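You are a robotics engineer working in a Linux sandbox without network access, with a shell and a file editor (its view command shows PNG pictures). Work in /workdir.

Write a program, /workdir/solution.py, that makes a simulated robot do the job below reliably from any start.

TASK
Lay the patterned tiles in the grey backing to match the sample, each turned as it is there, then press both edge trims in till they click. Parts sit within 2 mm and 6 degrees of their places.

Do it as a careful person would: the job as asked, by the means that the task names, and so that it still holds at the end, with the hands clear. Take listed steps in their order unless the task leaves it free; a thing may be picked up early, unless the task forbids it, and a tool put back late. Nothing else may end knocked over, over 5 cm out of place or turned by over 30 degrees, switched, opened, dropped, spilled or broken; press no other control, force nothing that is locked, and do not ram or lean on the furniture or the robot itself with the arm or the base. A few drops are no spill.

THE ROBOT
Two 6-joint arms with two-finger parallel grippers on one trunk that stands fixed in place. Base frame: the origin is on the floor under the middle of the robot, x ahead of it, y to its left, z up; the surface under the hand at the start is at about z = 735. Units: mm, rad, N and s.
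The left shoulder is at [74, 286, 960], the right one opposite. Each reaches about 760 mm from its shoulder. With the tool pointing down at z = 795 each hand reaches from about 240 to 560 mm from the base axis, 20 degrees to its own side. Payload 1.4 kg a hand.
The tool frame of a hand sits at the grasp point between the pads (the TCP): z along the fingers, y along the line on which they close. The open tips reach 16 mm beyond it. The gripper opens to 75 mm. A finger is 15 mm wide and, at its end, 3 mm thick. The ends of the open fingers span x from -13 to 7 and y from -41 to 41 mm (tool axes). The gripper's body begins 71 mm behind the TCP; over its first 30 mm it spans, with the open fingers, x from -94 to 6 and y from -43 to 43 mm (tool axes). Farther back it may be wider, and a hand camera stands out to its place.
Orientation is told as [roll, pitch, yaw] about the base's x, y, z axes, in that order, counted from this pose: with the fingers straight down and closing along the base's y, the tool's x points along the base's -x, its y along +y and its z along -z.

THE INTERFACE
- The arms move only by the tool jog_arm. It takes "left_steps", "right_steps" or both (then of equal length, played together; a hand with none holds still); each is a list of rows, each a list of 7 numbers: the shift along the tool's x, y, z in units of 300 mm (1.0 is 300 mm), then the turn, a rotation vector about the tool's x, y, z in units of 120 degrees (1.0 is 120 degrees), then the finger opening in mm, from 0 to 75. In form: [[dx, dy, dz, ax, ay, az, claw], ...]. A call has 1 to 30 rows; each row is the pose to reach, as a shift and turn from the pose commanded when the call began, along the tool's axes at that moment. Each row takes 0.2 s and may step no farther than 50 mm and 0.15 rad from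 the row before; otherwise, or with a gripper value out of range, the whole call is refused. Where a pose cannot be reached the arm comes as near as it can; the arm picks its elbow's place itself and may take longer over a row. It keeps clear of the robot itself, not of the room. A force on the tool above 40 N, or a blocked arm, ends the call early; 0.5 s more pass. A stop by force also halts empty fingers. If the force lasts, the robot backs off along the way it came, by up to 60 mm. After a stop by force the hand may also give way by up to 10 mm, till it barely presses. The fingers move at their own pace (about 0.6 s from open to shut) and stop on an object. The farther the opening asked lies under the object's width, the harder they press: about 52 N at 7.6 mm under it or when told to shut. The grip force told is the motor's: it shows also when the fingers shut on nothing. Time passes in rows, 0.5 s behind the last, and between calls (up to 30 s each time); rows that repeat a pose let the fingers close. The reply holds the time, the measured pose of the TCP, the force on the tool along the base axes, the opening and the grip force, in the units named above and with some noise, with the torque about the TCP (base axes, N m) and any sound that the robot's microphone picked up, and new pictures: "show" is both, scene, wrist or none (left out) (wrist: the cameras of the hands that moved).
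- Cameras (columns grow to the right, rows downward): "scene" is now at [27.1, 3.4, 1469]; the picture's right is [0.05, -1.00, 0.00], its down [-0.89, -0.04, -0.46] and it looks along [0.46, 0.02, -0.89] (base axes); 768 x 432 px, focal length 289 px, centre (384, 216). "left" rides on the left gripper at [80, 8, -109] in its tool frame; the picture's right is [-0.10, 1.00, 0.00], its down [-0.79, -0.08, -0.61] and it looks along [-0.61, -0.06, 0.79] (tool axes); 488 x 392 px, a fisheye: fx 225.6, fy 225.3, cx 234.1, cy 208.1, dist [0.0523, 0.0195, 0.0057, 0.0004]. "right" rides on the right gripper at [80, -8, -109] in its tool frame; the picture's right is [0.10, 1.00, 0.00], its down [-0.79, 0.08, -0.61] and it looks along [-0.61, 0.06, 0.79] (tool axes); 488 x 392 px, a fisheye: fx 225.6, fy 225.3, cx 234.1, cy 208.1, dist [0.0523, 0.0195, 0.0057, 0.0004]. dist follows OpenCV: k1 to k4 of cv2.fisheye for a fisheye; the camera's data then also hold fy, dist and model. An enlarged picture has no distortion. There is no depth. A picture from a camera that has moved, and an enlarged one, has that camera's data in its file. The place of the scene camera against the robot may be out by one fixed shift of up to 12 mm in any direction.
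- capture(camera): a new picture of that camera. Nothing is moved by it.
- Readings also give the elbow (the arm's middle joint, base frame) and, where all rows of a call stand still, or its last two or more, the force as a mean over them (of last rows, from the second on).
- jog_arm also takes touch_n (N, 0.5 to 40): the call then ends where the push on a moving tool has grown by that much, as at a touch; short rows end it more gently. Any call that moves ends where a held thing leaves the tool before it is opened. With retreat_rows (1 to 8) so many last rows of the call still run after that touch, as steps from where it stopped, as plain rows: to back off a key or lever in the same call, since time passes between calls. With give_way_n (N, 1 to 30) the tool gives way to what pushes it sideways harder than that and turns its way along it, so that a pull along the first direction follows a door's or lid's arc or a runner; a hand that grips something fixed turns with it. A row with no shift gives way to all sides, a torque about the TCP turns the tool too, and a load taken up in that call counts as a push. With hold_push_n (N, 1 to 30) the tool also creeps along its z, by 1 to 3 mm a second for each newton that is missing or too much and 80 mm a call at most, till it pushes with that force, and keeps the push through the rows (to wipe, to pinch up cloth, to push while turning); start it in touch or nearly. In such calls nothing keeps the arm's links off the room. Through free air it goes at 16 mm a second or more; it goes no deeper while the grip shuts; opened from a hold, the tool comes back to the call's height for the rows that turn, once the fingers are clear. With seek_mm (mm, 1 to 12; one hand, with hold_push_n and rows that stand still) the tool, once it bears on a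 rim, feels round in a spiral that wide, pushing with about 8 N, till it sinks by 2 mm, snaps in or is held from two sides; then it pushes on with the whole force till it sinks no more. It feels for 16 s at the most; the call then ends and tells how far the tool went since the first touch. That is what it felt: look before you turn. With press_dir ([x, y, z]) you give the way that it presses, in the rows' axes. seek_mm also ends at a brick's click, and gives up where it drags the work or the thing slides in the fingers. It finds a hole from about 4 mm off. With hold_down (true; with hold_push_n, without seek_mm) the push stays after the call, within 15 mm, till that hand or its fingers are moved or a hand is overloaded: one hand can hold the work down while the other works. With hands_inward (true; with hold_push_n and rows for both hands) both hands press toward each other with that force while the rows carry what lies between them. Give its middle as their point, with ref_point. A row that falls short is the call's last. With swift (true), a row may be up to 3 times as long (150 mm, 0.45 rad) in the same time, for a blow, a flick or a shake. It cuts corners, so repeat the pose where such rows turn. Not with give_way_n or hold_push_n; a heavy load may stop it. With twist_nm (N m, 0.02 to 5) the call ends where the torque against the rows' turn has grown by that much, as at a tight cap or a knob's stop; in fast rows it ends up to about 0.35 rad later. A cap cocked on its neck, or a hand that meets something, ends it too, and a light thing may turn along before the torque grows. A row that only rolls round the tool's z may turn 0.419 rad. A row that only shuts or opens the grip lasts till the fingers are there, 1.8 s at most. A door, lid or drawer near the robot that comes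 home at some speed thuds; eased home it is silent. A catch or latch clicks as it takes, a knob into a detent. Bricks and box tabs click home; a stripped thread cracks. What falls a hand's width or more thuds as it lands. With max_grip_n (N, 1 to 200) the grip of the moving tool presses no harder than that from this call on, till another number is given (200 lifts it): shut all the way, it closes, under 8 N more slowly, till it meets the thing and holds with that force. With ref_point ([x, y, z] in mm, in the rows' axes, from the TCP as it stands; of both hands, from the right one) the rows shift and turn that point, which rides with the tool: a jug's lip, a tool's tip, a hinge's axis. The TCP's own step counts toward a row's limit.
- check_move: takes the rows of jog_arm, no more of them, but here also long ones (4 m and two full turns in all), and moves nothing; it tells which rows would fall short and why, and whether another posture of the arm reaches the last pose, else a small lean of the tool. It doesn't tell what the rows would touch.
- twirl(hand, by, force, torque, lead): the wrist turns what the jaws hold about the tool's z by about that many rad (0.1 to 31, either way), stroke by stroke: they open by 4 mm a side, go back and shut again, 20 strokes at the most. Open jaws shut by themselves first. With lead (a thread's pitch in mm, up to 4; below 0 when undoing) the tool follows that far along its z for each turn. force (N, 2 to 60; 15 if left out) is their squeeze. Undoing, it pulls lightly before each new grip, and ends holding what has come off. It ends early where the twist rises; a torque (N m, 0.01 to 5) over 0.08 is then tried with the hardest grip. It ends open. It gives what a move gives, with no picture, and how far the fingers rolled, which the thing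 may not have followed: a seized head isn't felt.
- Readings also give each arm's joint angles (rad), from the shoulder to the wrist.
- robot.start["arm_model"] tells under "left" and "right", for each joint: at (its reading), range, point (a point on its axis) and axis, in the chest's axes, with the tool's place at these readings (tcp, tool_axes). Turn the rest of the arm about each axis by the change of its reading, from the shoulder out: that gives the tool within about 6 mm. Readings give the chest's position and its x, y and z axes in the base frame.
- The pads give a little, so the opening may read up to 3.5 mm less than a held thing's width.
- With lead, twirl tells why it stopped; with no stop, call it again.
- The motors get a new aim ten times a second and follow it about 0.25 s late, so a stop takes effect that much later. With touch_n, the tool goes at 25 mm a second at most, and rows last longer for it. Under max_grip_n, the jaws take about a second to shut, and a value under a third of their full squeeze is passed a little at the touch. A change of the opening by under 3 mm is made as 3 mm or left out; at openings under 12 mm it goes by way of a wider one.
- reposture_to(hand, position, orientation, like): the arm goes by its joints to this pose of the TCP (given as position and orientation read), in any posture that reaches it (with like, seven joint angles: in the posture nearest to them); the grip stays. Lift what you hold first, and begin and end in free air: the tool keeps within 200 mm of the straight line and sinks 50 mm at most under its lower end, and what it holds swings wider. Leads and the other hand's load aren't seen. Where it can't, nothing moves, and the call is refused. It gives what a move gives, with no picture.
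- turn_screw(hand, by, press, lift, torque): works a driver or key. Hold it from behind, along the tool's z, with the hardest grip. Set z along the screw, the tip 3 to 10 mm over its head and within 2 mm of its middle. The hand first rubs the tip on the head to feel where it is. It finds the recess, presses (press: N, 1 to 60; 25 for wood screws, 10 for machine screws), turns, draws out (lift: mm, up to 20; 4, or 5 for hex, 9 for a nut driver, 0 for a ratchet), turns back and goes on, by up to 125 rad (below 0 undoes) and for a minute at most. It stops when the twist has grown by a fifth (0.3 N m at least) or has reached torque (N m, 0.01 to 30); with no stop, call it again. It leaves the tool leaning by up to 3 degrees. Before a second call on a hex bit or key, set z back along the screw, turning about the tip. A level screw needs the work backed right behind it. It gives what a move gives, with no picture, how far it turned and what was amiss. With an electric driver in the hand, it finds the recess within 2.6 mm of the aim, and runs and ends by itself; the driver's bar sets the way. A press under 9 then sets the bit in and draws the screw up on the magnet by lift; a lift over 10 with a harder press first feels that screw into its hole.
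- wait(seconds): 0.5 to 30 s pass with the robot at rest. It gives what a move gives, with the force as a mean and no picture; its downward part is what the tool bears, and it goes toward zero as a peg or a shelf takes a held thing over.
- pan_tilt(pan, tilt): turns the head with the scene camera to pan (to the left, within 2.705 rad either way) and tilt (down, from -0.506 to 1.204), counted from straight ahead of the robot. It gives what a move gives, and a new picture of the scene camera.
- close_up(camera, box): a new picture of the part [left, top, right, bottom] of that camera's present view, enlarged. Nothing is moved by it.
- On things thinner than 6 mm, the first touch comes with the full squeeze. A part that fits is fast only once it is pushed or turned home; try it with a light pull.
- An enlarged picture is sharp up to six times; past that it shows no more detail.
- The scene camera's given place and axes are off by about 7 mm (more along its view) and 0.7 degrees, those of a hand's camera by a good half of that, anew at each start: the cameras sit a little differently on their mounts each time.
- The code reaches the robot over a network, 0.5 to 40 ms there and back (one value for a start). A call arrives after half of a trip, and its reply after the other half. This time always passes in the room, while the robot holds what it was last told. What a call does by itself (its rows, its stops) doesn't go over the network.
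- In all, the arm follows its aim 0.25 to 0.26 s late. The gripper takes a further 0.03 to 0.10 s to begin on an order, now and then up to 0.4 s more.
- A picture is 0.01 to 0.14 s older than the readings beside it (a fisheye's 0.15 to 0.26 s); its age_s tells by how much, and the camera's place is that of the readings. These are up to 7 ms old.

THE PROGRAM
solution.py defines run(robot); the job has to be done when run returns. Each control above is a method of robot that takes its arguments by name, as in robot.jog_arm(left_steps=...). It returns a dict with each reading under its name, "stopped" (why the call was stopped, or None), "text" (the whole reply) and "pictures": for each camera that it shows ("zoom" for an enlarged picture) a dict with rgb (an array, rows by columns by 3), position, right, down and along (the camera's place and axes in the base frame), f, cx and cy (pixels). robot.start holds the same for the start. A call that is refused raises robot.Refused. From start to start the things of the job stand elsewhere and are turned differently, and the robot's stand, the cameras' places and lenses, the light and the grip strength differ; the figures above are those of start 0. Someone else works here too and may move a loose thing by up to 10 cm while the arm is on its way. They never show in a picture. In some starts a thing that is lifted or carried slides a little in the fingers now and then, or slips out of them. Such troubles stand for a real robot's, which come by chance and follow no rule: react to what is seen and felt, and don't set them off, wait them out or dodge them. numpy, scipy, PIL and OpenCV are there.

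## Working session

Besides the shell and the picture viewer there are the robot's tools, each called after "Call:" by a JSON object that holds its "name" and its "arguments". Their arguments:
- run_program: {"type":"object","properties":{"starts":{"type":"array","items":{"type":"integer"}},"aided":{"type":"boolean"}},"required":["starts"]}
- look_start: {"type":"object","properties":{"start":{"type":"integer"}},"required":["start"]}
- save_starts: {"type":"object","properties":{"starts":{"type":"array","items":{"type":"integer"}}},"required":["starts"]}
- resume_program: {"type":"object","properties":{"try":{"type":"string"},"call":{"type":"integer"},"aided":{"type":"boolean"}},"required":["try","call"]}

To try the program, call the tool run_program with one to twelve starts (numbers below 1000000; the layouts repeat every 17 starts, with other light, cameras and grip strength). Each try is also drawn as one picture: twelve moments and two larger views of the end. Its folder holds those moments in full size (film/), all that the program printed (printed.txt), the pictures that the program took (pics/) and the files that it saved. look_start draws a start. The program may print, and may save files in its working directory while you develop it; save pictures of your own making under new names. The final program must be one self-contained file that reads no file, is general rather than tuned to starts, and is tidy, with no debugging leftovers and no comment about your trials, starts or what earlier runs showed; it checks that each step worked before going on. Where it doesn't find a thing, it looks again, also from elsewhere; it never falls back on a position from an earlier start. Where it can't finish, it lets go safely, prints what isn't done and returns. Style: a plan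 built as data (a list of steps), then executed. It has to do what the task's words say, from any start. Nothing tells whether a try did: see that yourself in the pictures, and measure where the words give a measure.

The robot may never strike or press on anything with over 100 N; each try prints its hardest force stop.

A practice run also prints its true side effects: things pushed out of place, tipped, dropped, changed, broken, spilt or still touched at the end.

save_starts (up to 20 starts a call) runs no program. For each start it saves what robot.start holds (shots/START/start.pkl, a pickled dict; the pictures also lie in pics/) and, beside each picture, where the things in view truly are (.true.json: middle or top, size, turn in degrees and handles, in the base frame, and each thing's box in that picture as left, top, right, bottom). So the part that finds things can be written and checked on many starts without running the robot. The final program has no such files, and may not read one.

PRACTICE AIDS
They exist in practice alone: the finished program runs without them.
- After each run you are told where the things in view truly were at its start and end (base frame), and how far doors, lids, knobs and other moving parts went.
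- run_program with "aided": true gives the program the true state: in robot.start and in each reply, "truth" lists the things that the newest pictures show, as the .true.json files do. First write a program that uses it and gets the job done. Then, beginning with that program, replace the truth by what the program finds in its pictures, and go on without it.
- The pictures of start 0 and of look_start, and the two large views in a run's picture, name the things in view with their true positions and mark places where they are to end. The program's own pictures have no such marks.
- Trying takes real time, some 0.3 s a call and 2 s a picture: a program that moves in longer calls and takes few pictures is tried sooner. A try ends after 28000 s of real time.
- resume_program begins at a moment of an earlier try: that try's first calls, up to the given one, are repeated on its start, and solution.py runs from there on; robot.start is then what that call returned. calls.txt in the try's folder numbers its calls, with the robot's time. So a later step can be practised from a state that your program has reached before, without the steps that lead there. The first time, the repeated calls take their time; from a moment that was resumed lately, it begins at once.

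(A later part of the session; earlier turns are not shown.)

```bash
cd /workdir && cat src/g_scene.py; cat dev/lib.py dev/build.sh
```

```text
# ---------------------------------------------------------------- what is known of the scene

SLOTS = (-SLOT_X, SLOT_X)
TRIM_RESTING, TRIM_HOME = 15.5, 14.0
BACKING_BODY = box((-BACKING_HALF[0], BACKING_HALF[0]), (-BACKING_HALF[1], BACKING_HALF[1]), (BOARD_Z, RIB_TOP))
SAMPLE_PIECES = [box((-95, 125), (y, y + 80), (-30, 8)) for y in range(-160, 160, 80)]


@dataclass(eq=False)
class Part:
    """A tile of some colour or a trim, with the pose of its top."""
    kind: str
    frame: np.ndarray

    @property
    def half(self):
        return TRIM_HALF if self.kind == "trim" else (TILE_HALF, TILE_HALF)

    @property
    def bodies(self):
        return TRIM_PIECES if self.kind == "trim" else [TILE_BODY]


class Scene:
    """The parts and their places.  Poses are in the frame that the backing had when it was first seen."""

    def __init__(self):
        self.kit, self.sample, self.wanted = np.eye(4), None, []
        self.loose, self.laid, self.slotted = [], set(), set()
        self.spots = [flat(-130, y, BOARD_Z + TILE_THICK) for y in range(-140, 141, 70)]

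    def seat(self, cell):
        """Where a cell's tile belongs, in the backing's frame."""
        return spun(flat(*CELLS[cell], TILE_THICK), self.wanted[cell][1])

    def fitted(self):
        """The parts that lie in the backing, in its frame."""
        return ([Part(self.wanted[cell][0], self.seat(cell)) for cell in self.laid]
                + [Part("trim", flat(SLOTS[slot], 0, TRIM_RESTING)) for slot in self.slotted])

    def cover(self):
        return [carry(part.frame, body) for part in self.fitted() for body in part.bodies]

    def missing(self):
        """How many parts of each kind are still needed but not found."""
        needed = [kind for cell, (kind, _) in enumerate(self.wanted) if cell not in self.laid]
        needed += ["trim"] * (len(SLOTS) - len(self.slotted))
        return Counter(needed) - Counter(part.kind for part in self.loose)

    def on_backing(self, frame, margin=0):
        return np.all(np.abs(carry(inv(self.kit), frame[:3, 3])[:2]) < np.add(BACKING_HALF, margin))

    def note(self, part):
        """Take in a sighted part, in place of what was known to be there."""
        def same(frame, kind):
            if "trim" in (kind, part.kind):
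                return kind == part.kind and same_line(frame, part.frame)
            return norm((frame - part.frame)[:2, 3]) < 25

        for other in self.fitted():
            turned = wrap(heading(self.kit @ other.frame) - heading(part.frame))
            if same(self.kit @ other.frame, other.kind) and other.kind == part.kind and abs(np.sin(turned / 2)) < 0.1:
                return
        self.loose = [other for other in self.loose if not same(other.frame, other.kind)] + [part]

    def sunk(self, points, but=None):
        """How deep the deepest of the points lies under the top of a known thing."""
        tops = [(part.frame, part.half) for part in self.loose if part is not but]
        tops += [(self.kit @ part.frame, part.half) for part in self.fitted()] + [(self.kit, BACKING_HALF)]
        depth = -np.inf
        for frame, half in tops:
            local = carry(inv(frame), points)
            over = np.all(np.abs(local[:, :2]) < np.add(half, 1), axis=1)
            depth = max(depth, -local[over, 2].min(initial=np.inf))
        return depth

    def free_spots(self):
        """Places on the board where a tile can be set down for a new grip."""
        room = lattice((42, 7), (42, 7), (0, 1)) - Z * TILE_THICK
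        return [spot for spot in self.spots if self.sunk(carry(spot, room)) < 0]

    def near_sample(self, points):
        local = carry(inv(self.sample), points)
        return np.any((np.abs(local[:, 0] - 15) < 115) & (np.abs(local[:, 1]) < 170) & (local[:, 2] < 14))


# ---------------------------------------------------------------- choosing grips

SIDES = {"left": 1, "right": -1}
LEANS = np.array([0, -10, -20, -30, -40, 10, 20]) * DEG
TILE_DEPTH, TRIM_DEPTH = 4.0, 7.0
TILE_OPENING, TRIM_OPENING = 63.0, 27.0
TRIM_TIP, TRIM_ROLL = 4 * DEG, 12 * DEG
FINGER_ENDS = box((-3.9, 7), (0, 2.7), (TIP,))
HAND_POINTS = np.r_[box((-94, 6), (-43, 43), (-71, -130)), box((70, 105), (-25, 25), (-95, -135))]

# The arm that takes a part, and the tool's pose in the part's frame.
Grip = namedtuple("Grip", "side frame")


def hand(x, y, z, yaw=0.0, pitch=0.0):
    """The tool's pose with the fingers' lowest point at this place; a pitch below 0 lowers the camera."""
    lowest = pose((5.4 * np.sign(pitch) - 1.5, 0, -TIP))
    return pose((x, y, z), turn(Z * yaw) @ DOWN @ turn(Y * pitch)) @ lowest


def finger_ends(tool, opening):
    return carry(tool, np.concatenate([(FINGER_ENDS + Y * opening / 2) * (1, side, 1) for side in (1, -1)]))


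def square_grips(depth):
    return [Grip(side, hand(0, 0, -depth, quarter * QUARTER, pitch))
            for side in SIDES for quarter in range(4) for pitch in LEANS]


def away(frame):
    """1 if the frame's x points away from the robot, else -1."""
    return 1 if frame[0, 0] > 0 else -1


def entering(slot, x, y, z, share=1.0):
    """A trim's pose with one lower corner of its tongue at this place in the slot, tipped toward that corner.

    x counts from the middle of the slot, away from the robot; y runs toward the end that the camera sees.
    """
    lean = turn(-X * TRIM_TIP * share) @ turn(-Y * TRIM_ROLL * share * away(slot))
    return slot @ pose((x * away(slot), y, z), lean) @ pose((TONGUE_HALF * away(slot), -TRIM_HALF[1], TRIM_HEIGHT))


class Planner:
    """Chooses the arm and the grip for each move, by what the arms reach with the least lean."""

    def __init__(self, arms, scene):
        self.arms, self.scene, self.tried = arms, scene, Counter()

    def effort(self, side, tool, lifts=(0, 30)):
        arm = self.arms[side]
        room = arm.room(raised(tool, lifts[0]))
        room = min(room, arm.room(raised(tool, lifts[1]))) if room > 0.05 else room
        if room < 0.05 or self.scene.near_sample(carry(tool, HAND_POINTS)):
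            return np.inf
        return 1.3 * (np.pi - tilt(tool)) ** 2 + 2 * max(0.0, 0.15 - room)

    def crowding(self, part, tool, opening):
        depth = self.scene.sunk(finger_ends(tool, opening), but=part)
        return max(0.0, depth + 1) / 2

    def cheapest(self, topic, costs):
        """The index of the least cost; what was tried before in this step costs more."""
        costs = [cost + 0.5 * self.tried[topic, index] for index, cost in enumerate(costs)]
        if not np.isfinite(min(costs, default=np.inf)):
            raise Trouble(f"no arm can reach to {topic}")
        index = int(np.argmin(costs))
        self.tried[topic, index] += 1
        return index

    def touch(self, frame, lifts=(0, 30), prefer=None):
        """A grip that puts the fingertips on the middle of a top."""
        grips = square_grips(0)
        costs = [self.effort(side, frame @ grip, lifts) + 0.1 * (side != prefer) for side, grip in grips]
        return grips[self.cheapest("touch a part", costs)]

    def tile_move(self, cell):
        """The first move on the way of a tile to this cell: the tile, the grip, and a spot if it has to stop over."""
        scene, grips = self.scene, square_grips(TILE_DEPTH)
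        tiles = [part for part in scene.loose if part.kind != "trim"]
        cells = [other for other in range(len(CELLS)) if other not in scene.laid]
        places = [tile.frame for tile in tiles] + [scene.kit @ scene.seat(other) for other in cells]
        first_spot = len(places)
        places += [spun(spot, quarter) for spot in scene.free_spots() for quarter in range(4)]
        efforts = np.array([[self.effort(side, place @ grip) for side, grip in grips] for place in places])
        for row, tile in zip(efforts, tiles):
            row += [self.crowding(tile, tile.frame @ grip, TILE_OPENING) for _, grip in grips]
        moves = (efforts[:, None] + efforts).min(axis=2) + 1
        moves[:, :len(tiles)] = moves[len(tiles):first_spot] = np.inf
        ways, before = dijkstra(moves, indices=range(len(tiles)), return_predecessors=True)
        costs = np.minimum(ways[:, len(tiles):first_spot], 100)
        costs[[tile.kind for tile in tiles] != np.array([[scene.wanted[other][0]] for other in cells]).T.T.T] = 1e4 if False else costs
        return None
import glob as _g, pickle, json, time, sys
from PIL import Image
for _f in sorted(_g.glob('/workdir/src/*.py')): exec(compile(open(_f).read(),_f,'exec'))
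np.set_printoptions(precision=2,suppress=True,linewidth=200)
def load(path):
    d=json.load(open(path+'.json')); d['rgb']=np.array(Image.open(path+'.png').convert('RGB')); return d
def truth(s):
    T={}
    for c in ['scene','left','right']:
        for t in json.load(open(f'/workdir/shots/{s}/pics/000_{c}.true.json'))['things']: T[(t['name'],tuple(t['centre']))]=t
    return list(T.values())
def draw(pic,items,scale=2,mask=None):
    im=np.clip(pic.rgb,0,255).astype(np.uint8).copy()
    if mask is not None: im[mask==0]=im[mask==0]//2+np.array([0,0,90],np.uint8)
    im=cv2.resize(im,None,fx=scale,fy=scale,interpolation=cv2.INTER_CUBIC)
    for T,P,c in items:
        for u in pic.project(carry(T,P)): cv2.circle(im,tuple(np.round(((u+.5)*scale-.5)*8).astype(int).tolist()),8,c,-1,cv2.LINE_AA,3)
    return im
def grid(ims,cols,out='/tmp/m.png'):
    h=max(i.shape[0] for i in ims); w=max(i.shape[1] for i in ims); W=np.zeros((h*((len(ims)+cols-1)//cols),w*cols,3),np.uint8)
    for k,i in enumerate(ims): W[k//cols*h:k//cols*h+i.shape[0],k%cols*w:k%cols*w+i.shape[1]]=i
    Image.fromarray(W).save(out)
def plot(series,w=300,h=240,title=''):
    im=np.full((h,w,3),255,np.uint8); xs=np.concatenate([np.array(x,float) for x,y in series]); ys=np.concatenate([np.array(y,float) for x,y in series])
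    fx=lambda x:10+(w-20)*(np.array(x)-xs.min())/(np.ptp(xs)+1e-9); fy=lambda y:h-10-(h-30)*(np.array(y)-ys.min())/(np.ptp(ys)+1e-9)
    for k,(x,y) in enumerate(series):
        c=[(200,0,0),(0,0,200),(0,150,0),(150,100,0)][k%4]; P=np.c_[fx(x),fy(y)].astype(np.int32); cv2.polylines(im,[P],False,c,1,cv2.LINE_AA)
        for p in P: cv2.circle(im,tuple(p.tolist()),2,c,-1)
    cv2.putText(im,'%s x%.0f..%.0f y%.1f..%.1f'%(title,xs.min(),xs.max(),ys.min(),ys.max()),(4,14),0,.42,(0,0,0),1,cv2.LINE_AA); return im
#!/bin/bash
cd /workdir; cat src/*.py "$@" > solution.py; python3 -m py_compile solution.py && wc -l solution.py
```

```bash
cd /workdir && cat dev/common.py dev/e3.py dev/e4.py dev/p1.py; ls runs | tail -30
```

```text
import pickle
np.set_printoptions(precision=2,suppress=True,linewidth=200)
U=np.repeat([1,DEG],3)
def hand(x,y,z,yaw=0,pitch=0,roll=0): return pose((x,y,z),turn(Z*yaw*DEG)@DOWN@turn(Y*pitch*DEG)@turn(X*roll*DEG))
LOG=[]
def keep(a,p,tag):
    LOG.append((tag,a.side,a.tool,a.mount,a.gap,p.data)); return p
_init=Picture.__init__
def _i(s,d): _init(s,d); s.data=d
Picture.__init__=_i
def park(a):
    sg=1 if a.side=='left' else -1
    a.move(a.base@hand(230,sg*420,1000),30)
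def setup(a):
    sg=1 if a.side=='left' else -1
    a.move(hand(370,sg*60,1000),30); print(a.side,'fingers',a.find_fingers(),a.mount[:3,3])
    f=search_backing(a.look(),raised(a.eye,-765),(150,750),(-400,500),np.arange(-90,90,3)*DEG); a.learn(f)
    for x,y,z,yaw in((-40,sg*60,150,0),(-40,sg*150,110,-sg*80),(-60,sg*50,130,sg*40)):
        T=hand(x,y,z,yaw)
        while a.room(T)<.05: T=pose((-10,sg*8,0))@T
        a.move(T,30); p=keep(a,a.look(),'cal'); f=fit_backing(p,inv(a.eye))
        if f.support<.85: f=search_backing(p,a.eye,(-110,110),(-180,180),np.arange(-8,9,2)*DEG)
        if f: print(' cal %.2f'%f.support,untwist(inv(a.tool)@inv(a.mount@f.frame))/U); a.learn(f)
def see_tile(a,kind,guess,tag,prior=None,rng=6):
    p=keep(a,a.look(TIPS_BOX),tag); T=inv(a.eye)@guess
    T=p.best_shift(T,TILE_FINE[kind],lattice((rng,1),(rng,1),(0,1)))
    f=fit_tile(p,kind,T,belief(6,.03) if prior is None else prior); return a.eye@f.frame,f,p
def see_kit(a,p,laid,held=None,guess=np.eye(4),**kw):
    free=p.free
    for T in laid: free=p.masked(inv(a.eye)@guess@T,[TILE_BODY],3,free)
    if held is not None: free=p.masked(inv(a.mount)@held,[TILE_BODY],3,free)
    f=fit_backing(p,inv(a.eye)@guess,free,**kw); return a.eye@f.frame,f
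def run(robot):
  try:
    A={n:Arm(robot,n) for n in('left','right')}; park(A['right']); a=A['left']; setup(a)
    a.move(hand(0,200,150),30); p=a.look(); f=fit_backing(p,inv(a.eye)); a.learn(f)
    tiles=[(k,a.eye@g.frame) for k,g in search_tiles(p,inv(a.eye)@flat(0,0,-4),(-130,180),(170,380))]
    print([(k,T[:3,3].round()) for k,T in tiles]); laid=[]
    jobs=[(4,(0,0),0,3.5),(3,(1.5,0),0,3.5),(9,(0,-1.5),0,3.5),(8,(-1.5,1),-15,4),(2,(0,2.5),0,3.5)]
    for (kind,T),(cell,off,pitch,depth) in zip(tiles,jobs):
        T=flat(T[0,3],T[1,3],-2,heading(T)); k=-round(heading(T)/QUARTER)
        G=flat(0,0,-depth,k*QUARTER)@hand(0,0,0,0,pitch)@pose((-1.5 if pitch==0 else -6,0,-TIP))
        a.move(raised(T@G,45),opening=68); a.move(raised(T@G,20)); a.settle(raised(T@G,20),2)
        T,f,p=see_tile(a,kind,T,'hover'); print(kind,'hover %.2f'%f.support,untwist(T)[:3],tilt(T)/DEG)
        for it in range(4):
            a.move(T@G,8); n=len(TRACE); a.settle(T@G,.6)
            T,f,p=see_tile(a,kind,T,'low',rng=3); e=untwist(inv(a.tool)@T@G)/U; print('  low %.2f'%f.support,len(TRACE)-n,e)
            if abs(e[2])<.7 and norm(e[:2])<2: break
        a.grip(40,max_grip_n=25); print('  gap',a.gap,a.reply['left_finger_force'],a.force)
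        T,f,p=see_tile(a,kind,T,'shut',rng=3); H=inv(a.tool)@T; print('  shut %.2f'%f.support,untwist(G@H)/U)
        print('  ',a.move(raised(a.tool,35),8),a.gap)
        T,f,p=see_tile(a,kind,a.tool@H,'held',rng=2); H=inv(a.tool)@T; print('  held %.2f'%f.support,untwist(G@H)/U)
        goal=flat(CELLS[cell][0]+off[0],CELLS[cell][1]+off[1],8+4.8,-k*QUARTER)
        a.move(raised(goal,22)@inv(H)); a.settle(raised(goal,15)@inv(H),2)
        K,f=see_kit(a,keep(a,a.look(),'over'),laid,H); a.learn(f); K=a.eye@f.frame; print('  kit %.2f'%f.support,f.count,untwist(K)/U)
        for it in range(6):
            a.move(K@goal@inv(H),6); n=len(TRACE); a.settle(K@goal@inv(H),.5)
            K1,f1=see_kit(a,keep(a,a.look(),'placef'),laid,H,K,stages=((3,2,1.2),))
            T,f,p=see_tile(a,kind,a.tool@H,'place',rng=2); H=inv(a.tool)@T
            K,f2=see_kit(a,p,laid,H,K1,prior=f1.information+belief(20,.1),stages=((2,1,.7),))
            e=untwist(inv(goal)@inv(K)@T); e=np.r_[goal[:3,:3]@e[:3],goal[:3,:3]@e[3:]/DEG]
            print('  place %.2f %.2f %.2f'%(f.support,f1.support,f2.support),len(TRACE)-n,e,'fish',(inv(K1)@T-goal)[:3,3],'hand',untwist(G@H)[:3],a.force)
            if abs(e[:2]).max()<.5 and abs(e[2])<1: break
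        a.grip(57); print('  ',[l for l in a.reply['text'].split('\n') if 'sound' in l or 'hear' in l])
        a.move(raised(a.tool,15),8,opening=75)
        K1,f1=see_kit(a,keep(a,a.look(),'afterf'),laid+[goal],None,K,stages=((3,2,1.2),))
        seat=flat(*CELLS[cell],8,-k*QUARTER); T,f,p=see_tile(a,kind,K1@seat,'after',rng=3)
        K,f2=see_kit(a,p,laid+[seat],None,K1,prior=f1.information+belief(20,.1),stages=((2,1,.7),))
        e=inv(K)@T; print('  RESULT %.2f'%f.support,(e-seat)[:3,3],rotvec(e[:3,:3]@seat[:3,:3].T)/DEG); laid.append(seat)
        a.move(raised(a.tool,25))
  finally: pickle.dump(LOG,open('log.pkl','wb')); pickle.dump(TRACE,open('trace.pkl','wb'))
END_BOX=[160,0,310,120]
def see_kit(a,p,masks,guess=np.eye(4),**kw):
    free=p.free
    for T,B in masks: free=p.masked(inv(a.eye)@T,B,3,free)
    f=fit_backing(p,inv(a.eye)@guess,free,**kw); return a.eye@f.frame,f
TE=trim_edges(4)
def snd(a): return [l for l in a.heard.split('\n') if not l.startswith(('left','right','time','chest','head','truth'))and l]
def st(a,*k,**kw):
    n=len(TRACE); a.settle(*k,**kw); return len(TRACE)-n-1
def run(robot):
  try:
    A={n:Arm(robot,n) for n in('left','right')}; park(A['right']); a=A['left']; setup(a); done=[]
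    for hx,sx,ROLL in((130,-SLOT_X,12),(175,SLOT_X,12)):
      OFF=48; T=flat(hx,0,3)
      def grasp(pitch,roll): return pose((0,OFF,-5.5),turn(-Y*roll*DEG))@hand(0,0,0,-90,pitch)@pose((-1.5 if pitch==0 else -5,0,-TIP))
      _,pitch,roll=min((r+abs(p)*.15,p,r) for p in(0,-10,-20,-30) for r in range(0,40,2) if min(a.room(raised(T@grasp(p,r),h)) for h in(0,40))>.04)
      G=grasp(pitch,roll); G0=grasp(pitch,0)
      a.move(raised(T@G,40),opening=75); p=keep(a,a.look(),'high'); K,f=see_kit(a,p,done); a.learn(f); K=a.eye@f.frame; print('pitch',pitch,roll,'kit %.2f'%f.support,untwist(K)/U)
      a.move(raised(K@T@G,20),opening=26); st(a,raised(K@T@G,20),1.5)
      p=keep(a,a.look(),'hover'); K,f=see_kit(a,p,done)
      T=T; f=p.fit(p.best_shift(inv(a.eye)@T,TE,lattice((8,1),(8,1),(0,1))),TE,(3,2,1),belief((6,6,.5),(.003,.003,.05))); T=a.eye@f.frame; print('trim %.2f'%f.support,f.count,untwist(inv(K)@T)/U)
      T[2,3]=(K@flat(hx,0,3))[2,3]
      a.move(T@G,8); st(a,T@G,.7); a.brace()
      if roll: a.grip(0,max_grip_n=6); print('light gap',a.gap,a.force); keep(a,a.look(),'light'); a.move(raised(a.tool,10),4); print(a.gap,a.force)
      a.grip(0,max_grip_n=200); print('gap',a.gap,a.reply['left_finger_force'],a.force)
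      print(a.move(raised(a.tool,35),8),a.gap,a.force)
      p=keep(a,a.look(),'held'); keep(a,a.look(END_BOX),'heldend'); H=inv(G0)
      f=p.fit(p.best_shift(inv(a.mount)@H,TE,lattice((1,1),(6,1),(0,1))),TE,(3,2,1),belief((1,4,.5),(.003,.003,.02))); print('held %.2f'%f.support,untwist(G0@a.mount@f.frame)/U); H=a.mount@f.frame
      C=pose((-3.2,135,-21))
      def goal(x,y,z,share=1): return K@pose((sx+x,y,z),turn(X*-2*DEG*share)@turn(Y*-ROLL*DEG*share))@inv(C)@inv(H)
      def rep(tag,pic=False):
          nonlocal K
          K,f=see_kit(a,keep(a,a.look(),tag),done+[(a.tool@H,TRIM_PIECES)],K); T=pose((-sx,0,0))@inv(K)@a.tool@H
          n,g,fa=carry(T,[(-3.2,135,-21),(-3.2,OFF,-21),(-3.2,-135,-21)])
          print('%6s %.2f'%(tag,f.support),n,'g %.1f'%g[2],'far',fa[[0,2]],'r %.1f'%(untwist(T)[4]/DEG),'F',a.force,'L',a.lead,snd(a))
          if pic: keep(a,a.look(END_BOX),tag+'z')
          return n,g,fa
      a.move(goal(-1.5,132,16)); rep('over')
      for k in range(4):
          a.move(goal(-1.5,132,3),6); st(a,goal(-1.5,132,3),1); n,g,fa=rep('low')
          if abs(n[0]+1.5)<1.2 and abs(n[1]-132)<1.5 and n[2]<4.5: break
      a.brace()
      for k in range(8):
          a.move(goal(-3.4 if n[2]<1.5 else -2,132.5,max(n[2]-3.5,-4)),3,1); n,g,fa=rep('dip')
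          if n[0]<-2 and n[2]<-2.5: break
      for k in range(4):
          a.move(goal(-3.2,136.5,-4.5,.5),3,1); n,g,fa=rep('slide')
          if n[1]>133.8: break
      for k in range(5):
          a.move(goal(-3.2,135.5,-8,0),3,1); n,g,fa=rep('level')
          if g[2]<-4.5 and fa[2]<-3.5: break
      else: print('NOT IN'); a.bear(a.tool); a.move(raised(a.tool,20)); return
      a.bear(a.tool); rep('relax',1)
      a.grip(17); a.move(raised(a.tool,25),8); a.grip(0); keep(a,a.look(),'after')
      for y in(0,100,-100):
        pitch=max(p for p in(0,-10,-20,-30,-40) if a.room(hand(sx,y,50,-90,p))>.05 or p==-40)
        Q=hand(sx,y,15.5,-90,pitch)@pose((-1.5 if pitch==0 else -7,0,-TIP)); a.move(raised(K@Q,10)); st(a,raised(K@Q,8),1)
        K,f=see_kit(a,keep(a,a.look(),'above'),done+[(K@flat(sx,0,15),TRIM_PIECES)],K); a.move(raised(K@Q,2),5); st(a,raised(K@Q,2),.7); a.brace(); a.move(raised(K@Q,-3),3); P=a.tool
        for z in range(20,90,12):
          s=a.bear(raised(P,-z),6); K1,f=see_kit(a,keep(a,a.look(),'tip'),done+[(K@flat(sx,0,15),TRIM_PIECES)],K); print('tip',y,z,(inv(K1)@a.tool-Q)[:3,3],a.force,snd(a),s)
          if s or a.force[2]>29: break
        a.bear(P,10); a.move(raised(a.tool,15),8)
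      a.move(raised(a.tool,40),8,opening=75); keep(a,a.look(),'end'); done.append((flat(sx,0,14),TRIM_PIECES))
  finally: pickle.dump(LOG,open('log.pkl','wb')); print('.'*3)
exec(open('/workdir/dev/lib.py').read()); exec(open('/workdir/dev/common.py').read())
from scipy.sparse.csgraph import dijkstra
W=[('blue',3),('yellow',1),('green',1),('yellow',2),('blue',2),('yellow',3),('blue',1),('green',3),('blue',0),('yellow',0)]
def G(k,p): return flat(0,0,-4,k*QUARTER)@hand(0,0,0,0,p)@pose((-1.5+5.4*np.sign(p),0,-16))
for PS in((0,-10,-20,10),(0,-10,-20,-30,10)):
 OPT=[(n,k,p) for n in('left','right') for k in range(4) for p in PS]
 for s in(0,1,2,3,5,7,8,9,10):
    st=pickle.load(open(f'shots/{s}/start.pkl','rb')); C={n:Chain(st,n) for n in('left','right')}
    TT=truth(s); b=np.array([t for t in TT if 'backing' in t['name']][0]['centre'])*[1,1,0]+[0,0,765]
    T0=truth(11); tiles=[(t['name'].split()[0],flat(*(np.array(t['centre'])-[365,25,761]),(t['yaw']+90*('blue' in t['name']))*DEG)) for t in T0 if 'patterned' in t['name']]
    cells=[flat(x,y,12,q*QUARTER) for (x,y),(k,q) in zip(CELLS,W)]
    spots=[flat(-130,y,-10,q*QUARTER) for y in(-140,-70,0,70,140) for q in range(4) if b[0]-130>250]
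    S=[T for k,T in tiles]+cells+spots; t0=time.time()
    def cost(T,n,k,p):
        r=min(C[n].room(C[n].inverse(pose(b+Z*h)@T@G(k,p))) for h in(0,30)); return np.inf if r<.06 else .004*abs(p)+2*max(0,.15-r)
    c=np.array([[cost(T,*o) for o in OPT] for T in S]); tot=c[:,None]+c[None]; hop=tot.min(2)+1; hop[:,:10]=np.inf; hop[10:20]=np.inf
    D,P=dijkstra(hop,indices=range(10),return_predecessors=True); M=np.minimum(D[:,10:20],50)+100*np.array([[k!=w[0] for w in W] for k,T in tiles]); r,cc=linear_sum_assignment(M); o=[]
    for i,j in zip(r,cc):
        path=[10+j]
        while P[i,path[0]]>=0: path.insert(0,P[i,path[0]])
        o.append('%d:'%j+('FAIL%s'%(tiles[i][1][:2,3],) if len(path)<2 else '+'.join('%s%d'%(OPT[tot[u,v].argmin()][0][0],OPT[tot[u,v].argmin()][2]) for u,v in zip(path,path[1:]))))
    print(s,b[:2],'%.1fs'%(time.time()-t0),' '.join(sorted(o)))
002_start1
003_start7
004_start7
005_start1
005_start11
005_start8
006_start1
006_start11
007_start1
007_start11
008_start11
009_start11
010_start11
011_start11
011_start9
012_start13
012_start5
012_start9
```

View /workdir/start0/pics/000_scene.png

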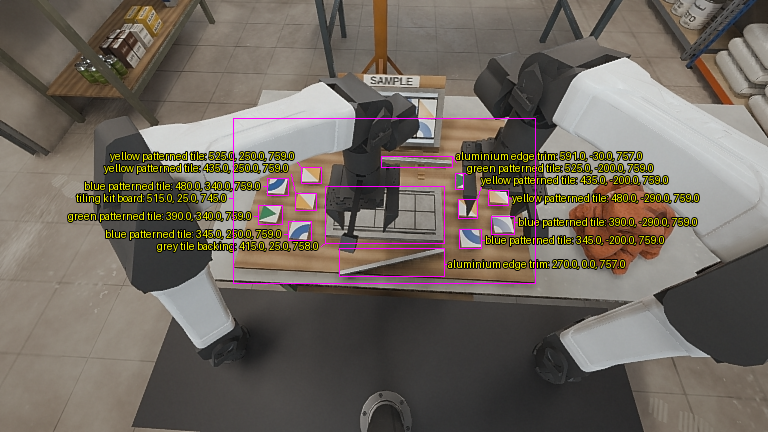

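```bash
cd /workdir && cat runs/009_start11/printed.txt | cut -c1-220 | head -70; echo; cat runs/012_start9/printed.txt | cut -c1-220 | head -80
```

```text
left fingers True [  79.5     7.8  -105.54]
 cal 0.96 [ 1.4  -2.56 -0.1  -0.18 -0.04  0.01]
 cal 0.99 [-3.13 -2.99  1.3  -0.37 -0.27  0.01]
 cal 0.95 [-2.31  1.75 -0.83 -0.25  0.19 -0.13]
[('blue', array([-70., 226.,  -2.])), ('green', array([-25., 315.,  -0.])), ('yellow', array([ 19., 225.,  -1.])), ('blue', array([ 64., 315.,  -1.])), ('yellow', array([110., 226.,  -2.]))]
blue hover 1.00 [-71.09 226.86  -2.08] 0.24448497540250802
  low 1.00 2 [ 0.27 -0.13 -0.88  0.04  0.16 -0.04]
  low 1.00 2 [-0.54 -1.14 -0.6  -0.32 -0.14  0.16]
  gap 49.3 21.2 [ 0.   0.3 -0.6]
  shut 1.00 [-0.06 -0.03 -0.23  0.11 -0.13 -0.16]
   None 49.3
  held 0.91 [ 0.09 -0.07 -0.38  0.15 -0.12 -0.17]
  kit 0.91 743 [-1.56 -1.3   0.01  0.02  0.05 -0.13]
  place 0.90 0.91 0.55 1 [ 0.47  0.56 -0.18 -0.01  0.1   0.19] fish [ 0.51  0.68 -0.13] hand [ 0.17 -0.07 -0.49] [0.  0.4 0.5]
  place 0.90 0.90 0.62 5 [-0.64 -0.14 -0.59  0.05  0.12 -0.07] fish [-0.59 -0.   -0.51] hand [ 0.19 -0.05 -0.56] [0.1 0.7 0.2]
  place 0.90 0.90 0.60 5 [-0.54 -0.38  0.21 -0.02  0.17 -0.03] fish [-0.49 -0.24  0.29] hand [ 0.12 -0.05 -0.43] [ 1.  -1.6 -1.3]
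  place 0.90 0.89 0.61 2 [-0.53 -0.02 -0.61  0.06 -0.03 -0.05] fish [-0.47  0.12 -0.51] hand [ 0.21 -0.05 -0.58] [ 2.4 -1.5 -0.7]
  place 0.90 0.90 0.59 3 [-0.06 -0.31 -0.01  0.03  0.03 -0.04] fish [-0.   -0.16  0.07] hand [ 0.12 -0.05 -0.43] [-0.6 -0.3 -1. ]
   []
  RESULT 0.94 [ 0.33  0.42 -0.3 ] [-0.06  0.39 -0.  ]
green hover 1.00 [-25.06 317.44  -2.01] 0.5108665048184777
  low 1.00 1 [ 0.58  0.14  0.   -0.5   0.12 -0.08]
  gap 49.3 20.7 [ 0.4 -0.6  0.5]
  shut 1.00 [-0.47  0.    2.21 -0.13 -0.21 -0.14]
   None 49.3
  held 1.00 [-0.42 -0.04  2.3  -0.04 -0.18 -0.18]
  kit 0.90 675 [-1.59 -1.85  0.64 -0.14  0.06 -0.15]
  place 1.00 0.91 0.57 6 [-0.36 -0.85 -0.03 -0.25  0.03 -0.2 ] fish [-0.28 -0.76 -0.09] hand [-0.55  0.    2.06] [ 0.7 -0.7 -0.3]
  place 1.00 0.90 0.58 3 [-0.31 -0.6   0.03 -0.15 -0.03  0.05] fish [-0.24 -0.52 -0.01] hand [-0.54  0.    2.08] [ 1.2  0.1 -0.3]
  place 1.00 0.91 0.57 2 [-0.96  0.88  0.27  0.3   0.15  0.11] fish [-0.89  0.94  0.23] hand [-0.46 -0.    2.2 ] [-2.7  1.5 -0.2]
  place 1.00 0.90 0.57 4 [ 1.2  -1.2   0.73 -0.21 -0.26  0.03] fish [ 1.28 -1.12  0.68] hand [-0.5  -0.02  2.14] [-0.1 -0.3  1. ]
  place 0.98 0.91 0.56 7 [-0.22 -0.03 -0.78 -0.19  0.05 -0.27] fish [-0.15  0.05 -0.82] hand [-0.61 -0.01  1.95] [ 0.2  0.6 -1.1]
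   []
  RESULT 1.00 [ 0.45 -0.04 -0.43] [-0.1  -0.16  0.1 ]
yellow hover 1.00 [ 19.91 226.7   -2.37] 0.7132945714892112
  low 1.00 4 [ 0.98 -1.15  0.06  0.03 -0.07  0.08]
  gap 49.3 21.9 [ 0.4 -0.3  1.5]
  shut 0.91 [ 0.13 -1.18  1.4  -0.49 -0.08 -0.28]
   None 49.3
  held 0.91 [ 0.15 -1.1   1.26 -0.3  -0.02 -0.2 ]
  kit 0.98 626 [-0.59 -0.41 -0.22  0.01  0.18 -0.04]
  place 0.91 0.97 0.63 3 [-0.62 -0.18 -0.22 -0.28  0.36  0.03] fish [-0.62 -0.19 -0.07] hand [ 0.1  -1.25  1.53] [-0.8  1.   0.5]
  place 0.93 0.96 0.62 2 [-0.05 -0.49 -0.04 -0.1   0.13  0.17] fish [-0.05 -0.5   0.09] hand [ 0.12 -1.16  1.38] [ 0.  -0.4 -0.4]
   []
  RESULT 0.86 [ 0.82 -1.36  1.4 ] [-2.2  -0.84  1.03]
blue hover 1.00 [ 65.26 317.48  -1.79] 0.6236161645590955
  low 0.92 2 [ 0.31 -0.12 -0.49 -0.17 -0.34  0.04]
  gap 49.0 20.7 [-0.1 -0.8  0.4]
  shut 0.93 [-0.01 -0.49  3.45  0.31 -0.3  -0.38]
   None 49.0
  held 0.92 [ 0.42 -0.62  3.84  0.4  -0.55 -0.51]
  kit 0.88 547 [ 0.72 -0.46  0.42 -0.19 -0.13  0.04]
  place 0.91 0.87 0.50 4 [ 0.02 -1.84  0.97 -0.38  0.13 -0.24] fish [ 0.01 -1.88  0.99] hand [ 0.37 -0.65  3.77] [0.9 0.8 2.3]
  place 0.91 0.87 0.51 8 [ 0.41 -1.55  1.05 -0.14  0.15 -0.18] fish [ 0.4  -1.58  1.07] hand [ 0.36 -0.65  3.78] [-1.2  0.5  2.6]
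  place 0.94 0.87 0.34 5 [ 0.31  0.76  0.64 -0.02 -0.11  0.21] fish [0.31 0.74 0.65] hand [ 0.66 -0.71  4.06] [-0.9 -0.3  5.7]
  place 0.95 0.87 0.44 2 [ 0.26  0.79  0.71 -0.04 -0.07  0.08] fish [0.26 0.76 0.72] hand [ 0.77 -0.74  4.14] [-0.8  0.1  6.2]
  place 0.95 0.87 0.36 2 [ 0.24  0.75  0.73 -0.03 -0.08  0.08] fish [0.24 0.73 0.75] hand [ 0.78 -0.74  4.15] [-0.4  0.2  7.6]
  place 0.95 0.86 0.29 6 [ 0.27  0.74  0.8   0.17 -0.07  0.07] fish [0.27 0.72 0.81] hand [ 0.77 -0.74  4.15] [0.  1.2 9.3]
   []
  RESULT 0.85 [ 0.3   0.09 -0.12] [ 0.04 -0.32  0.02]
yellow hover 1.00 [110.14 226.13  -2.28] 0.5770535399655786
  low 1.00 1 [ 0.22  0.09 -0.18 -0.22 -0.05  0.19]
  gap 49.3 21.6 [0.  0.6 0. ]
  shut 0.91 [-0.14  0.15  3.08  0.54  0.07 -0.29]
   None 49.3
  held 0.91 [-0.15  0.14  3.06  0.5   0.09 -0.27]
  kit 0.91 546 [-0.61 -0.53  0.85 -0.17 -0.01 -0.13]
  place 0.91 0.92 0.58 9 [ 0.24 -0.59  2.28 -0.26  0.01 -0.34] fish [ 0.29 -0.42  2.29] hand [-0.16  0.21  3.19] [0.4 0.1 5.7]
  place 0.92 0.92 0.57 11 [ 0.2  -0.57  2.08 -0.19  0.1   0.07] fish [ 0.25 -0.4   2.09] hand [-0.16  0.24  3.22] [ 0.2 -0.4 11.8]
  place 0.92 0.93 0.57 10 [ 0.17 -0.42  1.84 -0.02  0.07 -0.01] fish [ 0.22 -0.26  1.84] hand [-0.16  0.23  3.21] [-0.5 -0.2 19. ]

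left fingers True [  81.27    7.19 -109.06]
 cal 0.98 [-1.48 -0.61 -0.41 -0.08  0.05  0.1 ]
 cal 1.00 [-1.02 -0.25  0.58 -0.14 -0.47 -0.02]
 cal 0.96 [-2.92  2.53 -1.13 -0.09  0.12 -0.06]
pitch 0 0 kit 0.92 [ 0.59  0.55  0.42 -0.05  0.05  0.1 ]
trim 0.82 93 [130.37  -0.17   2.63  -0.1    0.08   0.21]
gap 9.9 55.1 [-0.7  0.2  0.2]
None 9.9 [ 0.1  0.3 -1.9]
held 0.85 [-0.71 -0.99  0.05  0.01  0.   -0.32]
  over 0.97 [ -0.2  131.48  16.96] g 19.7 far [ 0.51 25.36] r -12.1 F [ 0.7 -0.5 -0.6] L [ 0.47 -0.33  2.38] []
   low 0.96 [ -1.02 132.07   3.1 ] g 5.8 far [-0.4  11.55] r -12.1 F [ 0.6 -0.7  0.1] L [-1.28 -0.   -0.14] []
   dip 0.92 [ -2.17 132.69  -1.14] g 1.9 far [-3.33  8.2 ] r -12.0 F [ 0.7 -0.5  0.1] L [ 0.15  0.3  -0.85] []
   dip 0.94 [ -2.46 132.8   -3.62] g -0.4 far [-3.38  6.29] r -12.2 F [-1.3 -0.2 -0.4] L [-1.13 -0.37 -1.98] []
 slide 0.96 [ -2.53 135.1   -5.65] g -3.5 far [-3.78  1.18] r -6.4 F [-0.3  0.3 -0.8] L [-0.85  0.76 -1.53] []
 level 0.91 [ -2.74 134.98  -5.77] g -6.2 far [-3.58 -7.1 ] r -0.1 F [-1.3  0.6  0.3] L [-0.53  0.96 -3.16] []
 relax 0.92 [ -2.82 135.1   -5.89] g -6.2 far [-4.07 -6.89] r -0.1 F [ 1.1 -0.4  1.1] L [ 0.12  0.36 -0.25] []
tip 0 20 [ 1.81 -0.63 -0.09] [-2.7  1.4 14.4] [] None
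tip 0 32 [ 1.91 -0.77 -0.31] [-4.6  0.8 20.3] [] None
tip 0 44 [ 1.47 -1.18 -1.23] [-6.   0.5 29.7] ['heard: snap'] None
tip 100 20 [ 1.12 -0.79 -1.31] [-1.9 -1.8 20.1] [] None
tip 100 32 [ 1.13 -0.94 -1.28] [-5.3 -2.7 29.5] [] None
tip -100 20 [-1.12 -0.16 -0.93] [ 0.2 -1.2  9.3] [] None
tip -100 32 [-1.22 -0.26 -1.09] [-0.7  0.7 15.1] [] None
tip -100 44 [-1.32 -0.34 -1.12] [-3.5  0.4 20.9] [] None
tip -100 56 [-1.35 -0.39 -1.07] [-3.2  1.2 25.5] [] None
tip -100 68 [-1.41 -0.46 -1.15] [-4.4  1.9 30.8] [] None
pitch 0 0 kit 0.94 [ 0.66  0.04 -0.17 -0.06  0.12  0.09]
trim 0.78 87 [175.03   0.06   2.28  -0.1   -0.     0.21]
gap 9.9 55.3 [-1.5  0.2  0.6]
None 9.9 [ 0.3 -0.2 -2.2]
held 0.73 [-0.47 -2.17  0.04  0.    0.   -0.09]
  over 0.91 [  0.68 130.44  18.1 ] g 20.9 far [ 1.44 26.68] r -12.0 F [ 0.7 -1.1 -0.7] L [ 2.87 -1.36  5.83] []
   low 0.85 [ -1.95 131.92   3.32] g 6.4 far [-2.67 12.73] r -12.2 F [-0.4 -0.5  0.2] L [ 2.52 -1.25  1.21] []
   dip 0.87 [ -1.18 131.31   0.17] g 3.5 far [-1.92 10.58] r -12.1 F [ 0.1 -0.4  0.7] L [-0.25  0.82 -2.82] []
   dip 0.86 [ -2.92 131.86  -4.47] g -1.0 far [-2.14  6.39] r -12.2 F [0.1 0.7 0.4] L [-1.68  1.5  -2.49] []
 slide 0.89 [ -3.09 135.19  -6.38] g -4.6 far [-3.44 -0.79] r -6.2 F [ 2.1  0.1 -1.4] L [-1.93  2.4  -1.58] []
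 level 0.93 [ -2.97 135.04  -6.71] g -6.6 far [-3.33 -6.43] r -0.4 F [-1.5 -0.1 -0.3] L [-1.92  2.51 -2.86] []
 relax 0.93 [ -2.93 135.03  -6.8 ] g -6.7 far [-3.31 -6.54] r -0.4 F [0.7 0.1 0.8] L [ 0.03  0.66 -0.11] []
tip 0 20 [-0.74 -1.13  0.68] [ 0.2 -0.6  8. ] [] None
tip 0 32 [-0.72 -1.23  0.49] [-1.5  0.  13.9] [] None
tip 0 44 [-0.68 -1.24  0.37] [-2.1 -0.6 18.9] [] None
tip 0 56 [-1.19 -1.63 -0.59] [-4.3  0.1 22.2] ['heard: snap'] None
tip 0 68 [-1.25 -1.81 -0.67] [-6.8 -0.7 28.1] [] None
tip 0 80 [-1.25 -1.9  -0.66] [-7.9  1.3 32.1] [] None
tip 100 20 [1.05 0.09 0.16] [-1.3 -0.9  9.5] [] None
tip 100 32 [1.02 0.01 0.13] [-3.6 -0.5 15.8] [] None
tip 100 44 [ 1.   -0.25  0.08] [-5.9 -0.8 21.2] [] None
tip 100 56 [ 1.   -0.32  0.08] [-6.6 -1.6 27.1] [] None
tip 100 68 [ 1.02 -0.55  0.12] [-8.  -2.7 32.5] [] None
tip -100 20 [ 0.07 -0.21 -0.36] [0.2 0.1 6.9] [] None
tip -100 32 [-0.06 -0.16 -0.39] [-0.6  0.3 10.5] [] None
tip -100 44 [-0.04 -0.24 -0.56] [-2.1  0.2 14.2] [] None
tip -100 56 [-0.11 -0.34 -0.6 ] [-2.8  1.6 17. ] [] None
tip -100 68 [-0.08 -0.41 -0.65] [-4.7  1.7 21.2] [] None
tip -100 80 [-0.09 -0.44 -0.67] [-6.5  2.5 24.7] [] None
...
```

```bash
cd /workdir && cat dev/e2.py dev/t4.py dev/t5.py dev/t6.py; ls runs/012_start9 runs/012_start9/pics | head -30; head -20 runs/012_start9/calls.txt | cut -c1-200; cat shots/0/pics/000_scene.true.json | head -c 2500
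```

```text
def run(robot):
  H=[]
  try:
    A={n:Arm(robot,n) for n in('left','right')}; park(A['right']); a=A['left']; setup(a)
    def rec(tag,d,rep,pic=False):
        T=None
        if pic:
            p=a.look([100,60,370,280]); f=fit_backing(p,inv(a.eye)); T=inv(a.mount@f.frame)
        H.append((tag,d,q0,a.angles,np.array(rep['left_joint angles'])[MOVING_JOINTS],np.array(rep['left_position']),a.tool,T,a.force))
    T=hand(27,0,45,30); a.move(T); q0=a.solve(T)
    for k in range(8): r=robot.wait(seconds=.5); a.note(r); rec('wait',0,r,k%2)
    for k in range(10): a.send([q0]); rec('hold',0,a.reply,k%2)
    for k in range(6): a.send([q0]*5); rec('hold5',0,a.reply,k%2)
    for k in range(6): a.grip((50,60)[k%2]); rec('grip',0,a.reply,True)
    for i,d in enumerate(list(np.arange(0,30,2))+list(np.arange(30,-10,-2))+list(np.arange(-10,20,1))):
        a.send([q0+d*1e-3]); rec('ramp',d,a.reply,i%4==0)
  finally: pickle.dump((robot.start,H),open('H.pkl','wb'))
exec(open('/workdir/dev/lib.py').read())
M=pickle.load(open('/tmp/M.pkl','rb'))
class R: pass
ims=[]
for s in(1,8,11):
    st,out=pickle.load(open(f'runs/005_start{s}/out.pkl','rb')); r=R(); r.start=st
    TT=truth(s); b=np.array([t for t in TT if 'backing' in t['name']][0]['centre'])*[1,1,0]+[0,0,765]
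    for n in('left','right'):
        a=Arm(r,n); a.mount=M[s,n]
        seq=[(st,st['pictures'][n])]+[(rep,d) for tag,m,cmd,rep,d in out if m==n and tag=='cal']
        for i,(rep,d) in enumerate(seq):
            a.note(rep); p=Picture(d); p.free=p.masked(inv(a.mount),hand_bodies(75)); t0=time.time()
            if not a.sightings: f=search_backing(p,raised(a.eye,-765),(150,750),(-400,500),np.arange(-90,90,3)*DEG)
            else:
                f=fit_backing(p,inv(a.eye))
                if f.support<.8 or f.count<150: print('   search',f.support,f.count); f=search_backing(p,a.eye,(-110,110),(-180,180),np.arange(-8,9,2)*DEG)
            if f is None: print(s,n,i,'none'); continue
            e0=untwist(inv(a.tool)@inv(a.mount@f.frame)); a.learn(f); e1=untwist(inv(a.tool)@inv(a.mount@f.frame))
            print(s,n,i,'%.2f'%f.support,f.count,e0/np.repeat([1,DEG],3),e1/np.repeat([1,DEG],3),'%.1fs'%(time.time()-t0))
            if i==0 or a.tool[2,3]>140:
                t0=time.time(); L=search_tiles(p,f.frame@flat(0,0,-4),(-230,230),(-450,450)); o=[]
                for k,g in L:
                    W=inv(f.frame)@g.frame; tr=min([t for t in TT if 'patterned' in t['name']],key=lambda t:norm(np.array(t['centre'])-b-W[:3,3]))
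                    o.append('%s%s %.2f %s %.0f'%(k[0],tr['name'][0],g.support,(W[:3,3]+b-tr['centre']-[0,0,4]).round().astype(int),wrap(heading(W)-tr['yaw']*DEG)/DEG))
                print('      ',len(L),'%.1fs'%(time.time()-t0),' | '.join(o))
                ims.append(draw(p,[(g.frame,TILE_ROUGH[k].points,(255,0,0)) for k,g in L],1))
        print(s,n,'offsets',a.offsets/DEG,inv(a.base)[:3,3]-b)
grid(ims[:16],4)
exec(open('/workdir/dev/lib.py').read())
ims=[]
for s in(11,1):
  L=pickle.load(open(f'runs/007_start{s}/log.pkl','rb'))
  for tag,side,tool,mount,gap,d in L:
    if not tag.startswith('sample'): continue
    p=Picture(d); p.free=p.masked(inv(mount),hand_bodies(gap)); eye=tool@mount; t=time.time()
    for off in((0,0,0),(50,-60,0)):
      F=search_sample(p,inv(eye)@pose(np.add((290,0,70),off),turn(-Y*50*DEG)))
      if F is None: print(tag,None); continue
      R=[read_face(p,F@flat(x,y,0)) for x,y in CELLS]
      print(tag,'%.1fs'%(time.time()-t),untwist(eye@F)/np.repeat([1,DEG],3),' '.join('%s%d:%.2f'%(k[0],q,sc) for k,q,sc in R))
exec(open('/workdir/dev/lib.py').read())
M=pickle.load(open('/tmp/M.pkl','rb'))
class R: pass
ims=[]
for s in(1,8,11):
    st,out=pickle.load(open(f'runs/005_start{s}/out.pkl','rb')); r=R(); r.start=st
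    TT=truth(s); b=np.array([t for t in TT if 'backing' in t['name']][0]['centre'])*[1,1,0]+[0,0,765]
    for n in('left','right'):
        a=Arm(r,n); a.mount=M[s,n]
        seq=[(st,st['pictures'][n])]+[(rep,d) for tag,m,cmd,rep,d in out if m==n and tag=='cal']
        for i,(rep,d) in enumerate(seq):
            a.note(rep); p=Picture(d); p.free=p.masked(inv(a.mount),hand_bodies(75)); t0=time.time()
            if not a.sightings: f=search_backing(p,raised(a.eye,-765),(150,750),(-400,500),np.arange(-90,90,3)*DEG)
            else:
                f=fit_backing(p,inv(a.eye))
                if f.support<.8 or f.count<150: f=search_backing(p,a.eye,(-110,110),(-180,180),np.arange(-8,9,2)*DEG)
            if f is None: print(s,n,i,'none'); continue
            a.learn(f)
            if i==0 or a.tool[2,3]>140:
                t0=time.time(); L=search_tiles(p,f.frame@flat(0,0,-4),(-230,230),(-450,450)); o=[]
                for k,g in L:
                    W=inv(f.frame)@g.frame; tr=min([t for t in TT if 'patterned' in t['name']],key=lambda t:norm(np.array(t['centre'])-b-W[:3,3]))
                    e=(W[:3,3]+b-tr['centre']-[0,0,4]); ang=wrap(heading(W)-tr['yaw']*DEG)/DEG
                    o.append('%s%s %.2f %.0f %.0f'%(k[0],tr['name'][0],g.support,norm(e),ang))
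                print(s,n,i,a.tool[:3,3].round(),len(L),'%.1fs'%(time.time()-t0),' | '.join(o)); t0=time.time()
                free=p.masked(f.frame,[box((-84,84),(-157,157),(-18,4))],0); F=search_trims(p,f.frame@flat(0,0,3),(-260,260),(-450,450),free); o=[]
                for g,c,sc in F:
                    W=inv(f.frame)@g.frame; tr=min([t for t in TT if 'trim' in t['name']],key=lambda t:norm(np.array(t['centre'])-b-W[:3,3]))
                    if c>.5 and g.support>.4: o.append('%.2f %.2f n%d c%.2f %s %.0f'%(sc,g.support,g.count,c,(W[:3,3]+b-tr['centre']-[0,0,11]).round().astype(int)[:2],wrap(heading(W)+QUARTER-tr['yaw']*DEG,np.pi)/DEG))
                print('       trims %.1fs'%(time.time()-t0),' | '.join(o[:6]))
                ims.append(draw(p,[(g.frame,TILE_ROUGH[k].points,(255,0,0)) for k,g in L]+[(g.frame,TRIM_ROUGH.points,(0,0,255)) for g,c,_ in F if c>.7 and g.support>.6],1))
grid(ims[:16],4)
runs/012_start9:
calls.txt
film
film.png
log.pkl
pics
printed.txt
solution.py

runs/012_start9/pics:
000_left.json
000_left.png
000_right.json
000_right.png
000_scene.json
000_scene.png
004_zoom.json
004_zoom.png
005_left.json
005_left.png
007_left.json
007_left.png
010_left.json
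010_left.png
013_left.json
013_left.png
016_left.json
016_left.png
018_left.json
018_left.png
1 4.6 s jog_arm
2 6.1 s jog_arm
3 6.2 s close_up
4 6.3 s capture
5 10.5 s jog_arm
6 10.5 s capture
7 15.3 s jog_arm
8 15.3 s capture
9 21.9 s jog_arm
10 22.0 s capture
11 28.6 s jog_arm
12 28.6 s capture
13 30.0 s jog_arm
14 30.0 s capture
15 31.8 s jog_arm
16 32.8 s jog_arm
17 33.7 s jog_arm
18 34.6 s jog_arm
19 36.2 s jog_arm
20 38.5 s jog_arm
{"time_s": 0.0, "things": [{"name": "yellow patterned tile", "centre": [435.0, -200.0, 759.0], "size": [50.0, 50.0, 8.0], "yaw": 87.0, "tilt": 0, "foot_top_z": [755.0, 763.0], "box": [458, 199, 477, 218]}, {"name": "blue patterned tile", "centre": [345.0, 250.0, 759.0], "size": [50.0, 50.0, 8.0], "yaw": -93.0, "tilt": 0, "foot_top_z": [755.0, 763.0], "box": [288, 221, 311, 240]}, {"name": "green patterned tile", "centre": [390.0, 340.0, 759.0], "size": [50.0, 50.0, 8.0], "yaw": 177.0, "tilt": 0, "foot_top_z": [755.0, 763.0], "box": [258, 205, 282, 224]}, {"name": "blue patterned tile", "centre": [390.0, -290.0, 759.0], "size": [50.0, 50.0, 8.0], "yaw": -177.0, "tilt": 0, "foot_top_z": [755.0, 763.0], "box": [491, 216, 514, 234]}, {"name": "yellow patterned tile", "centre": [435.0, 250.0, 759.0], "size": [50.0, 50.0, 8.0], "yaw": -90.0, "tilt": 0, "foot_top_z": [755.0, 763.0], "box": [295, 193, 316, 210]}, {"name": "blue patterned tile", "centre": [345.0, -200.0, 759.0], "size": [50.0, 50.0, 8.0], "yaw": 3.0, "tilt": 0, "foot_top_z": [755.0, 763.0], "box": [459, 229, 481, 248]}, {"name": "yellow patterned tile", "centre": [480.0, -290.0, 759.0], "size": [50.0, 50.0, 8.0], "yaw": -93.0, "tilt": 0, "foot_top_z": [755.0, 763.0], "box": [488, 190, 508, 205]}, {"name": "green patterned tile", "centre": [525.0, -200.0, 759.0], "size": [50.0, 50.0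, 8.0], "yaw": -180.0, "tilt": 0, "foot_top_z": [755.0, 763.0], "box": [455, 173, 463, 189]}, {"name": "yellow patterned tile", "centre": [525.0, 250.0, 759.0], "size": [50.0, 50.0, 8.0], "yaw": 93.0, "tilt": 0, "foot_top_z": [755.0, 763.0], "box": [301, 167, 321, 183]}, {"name": "blue patterned tile", "centre": [480.0, 340.0, 759.0], "size": [50.0, 50.0, 8.0], "yaw": 90.0, "tilt": 0, "foot_top_z": [755.0, 763.0], "box": [267, 178, 288, 195]}, {"name": "aluminium edge trim", "centre": [270.0, 0.0, 757.0], "size": [270.0, 11.0, 21.0], "yaw": -74.0, "tilt": 0, "foot_top_z": [747.0, 768.0], "box": [339, 248, 444, 276]}, {"name": "aluminium edge trim", "centre": [591.0, -30.0, 757.0], "size": [270.0, 11.0, 21.0], "yaw": -92.0, "tilt": 0, "foot_top_z": [747.0, 768.0], "box": [381, 156, 452, 167]}, {"name": "grey tile backing", "centre": [415.0, 25.0, 758.0], "size": [310.0, 164.0, 22.0], "yaw": -90.0, "tilt": 0, "foot_top_z": [747.0, 769.0], "box": [325, 186, 444, 243]}, {"name": "tiling kit board", "centre": [515.0, 25.0, 745.0], "size": [760.0, 550.0, 20.0], "yaw": -90.0, "tilt": 0, "foot_top_z": [735.0, 755.0], "box": [233,
```

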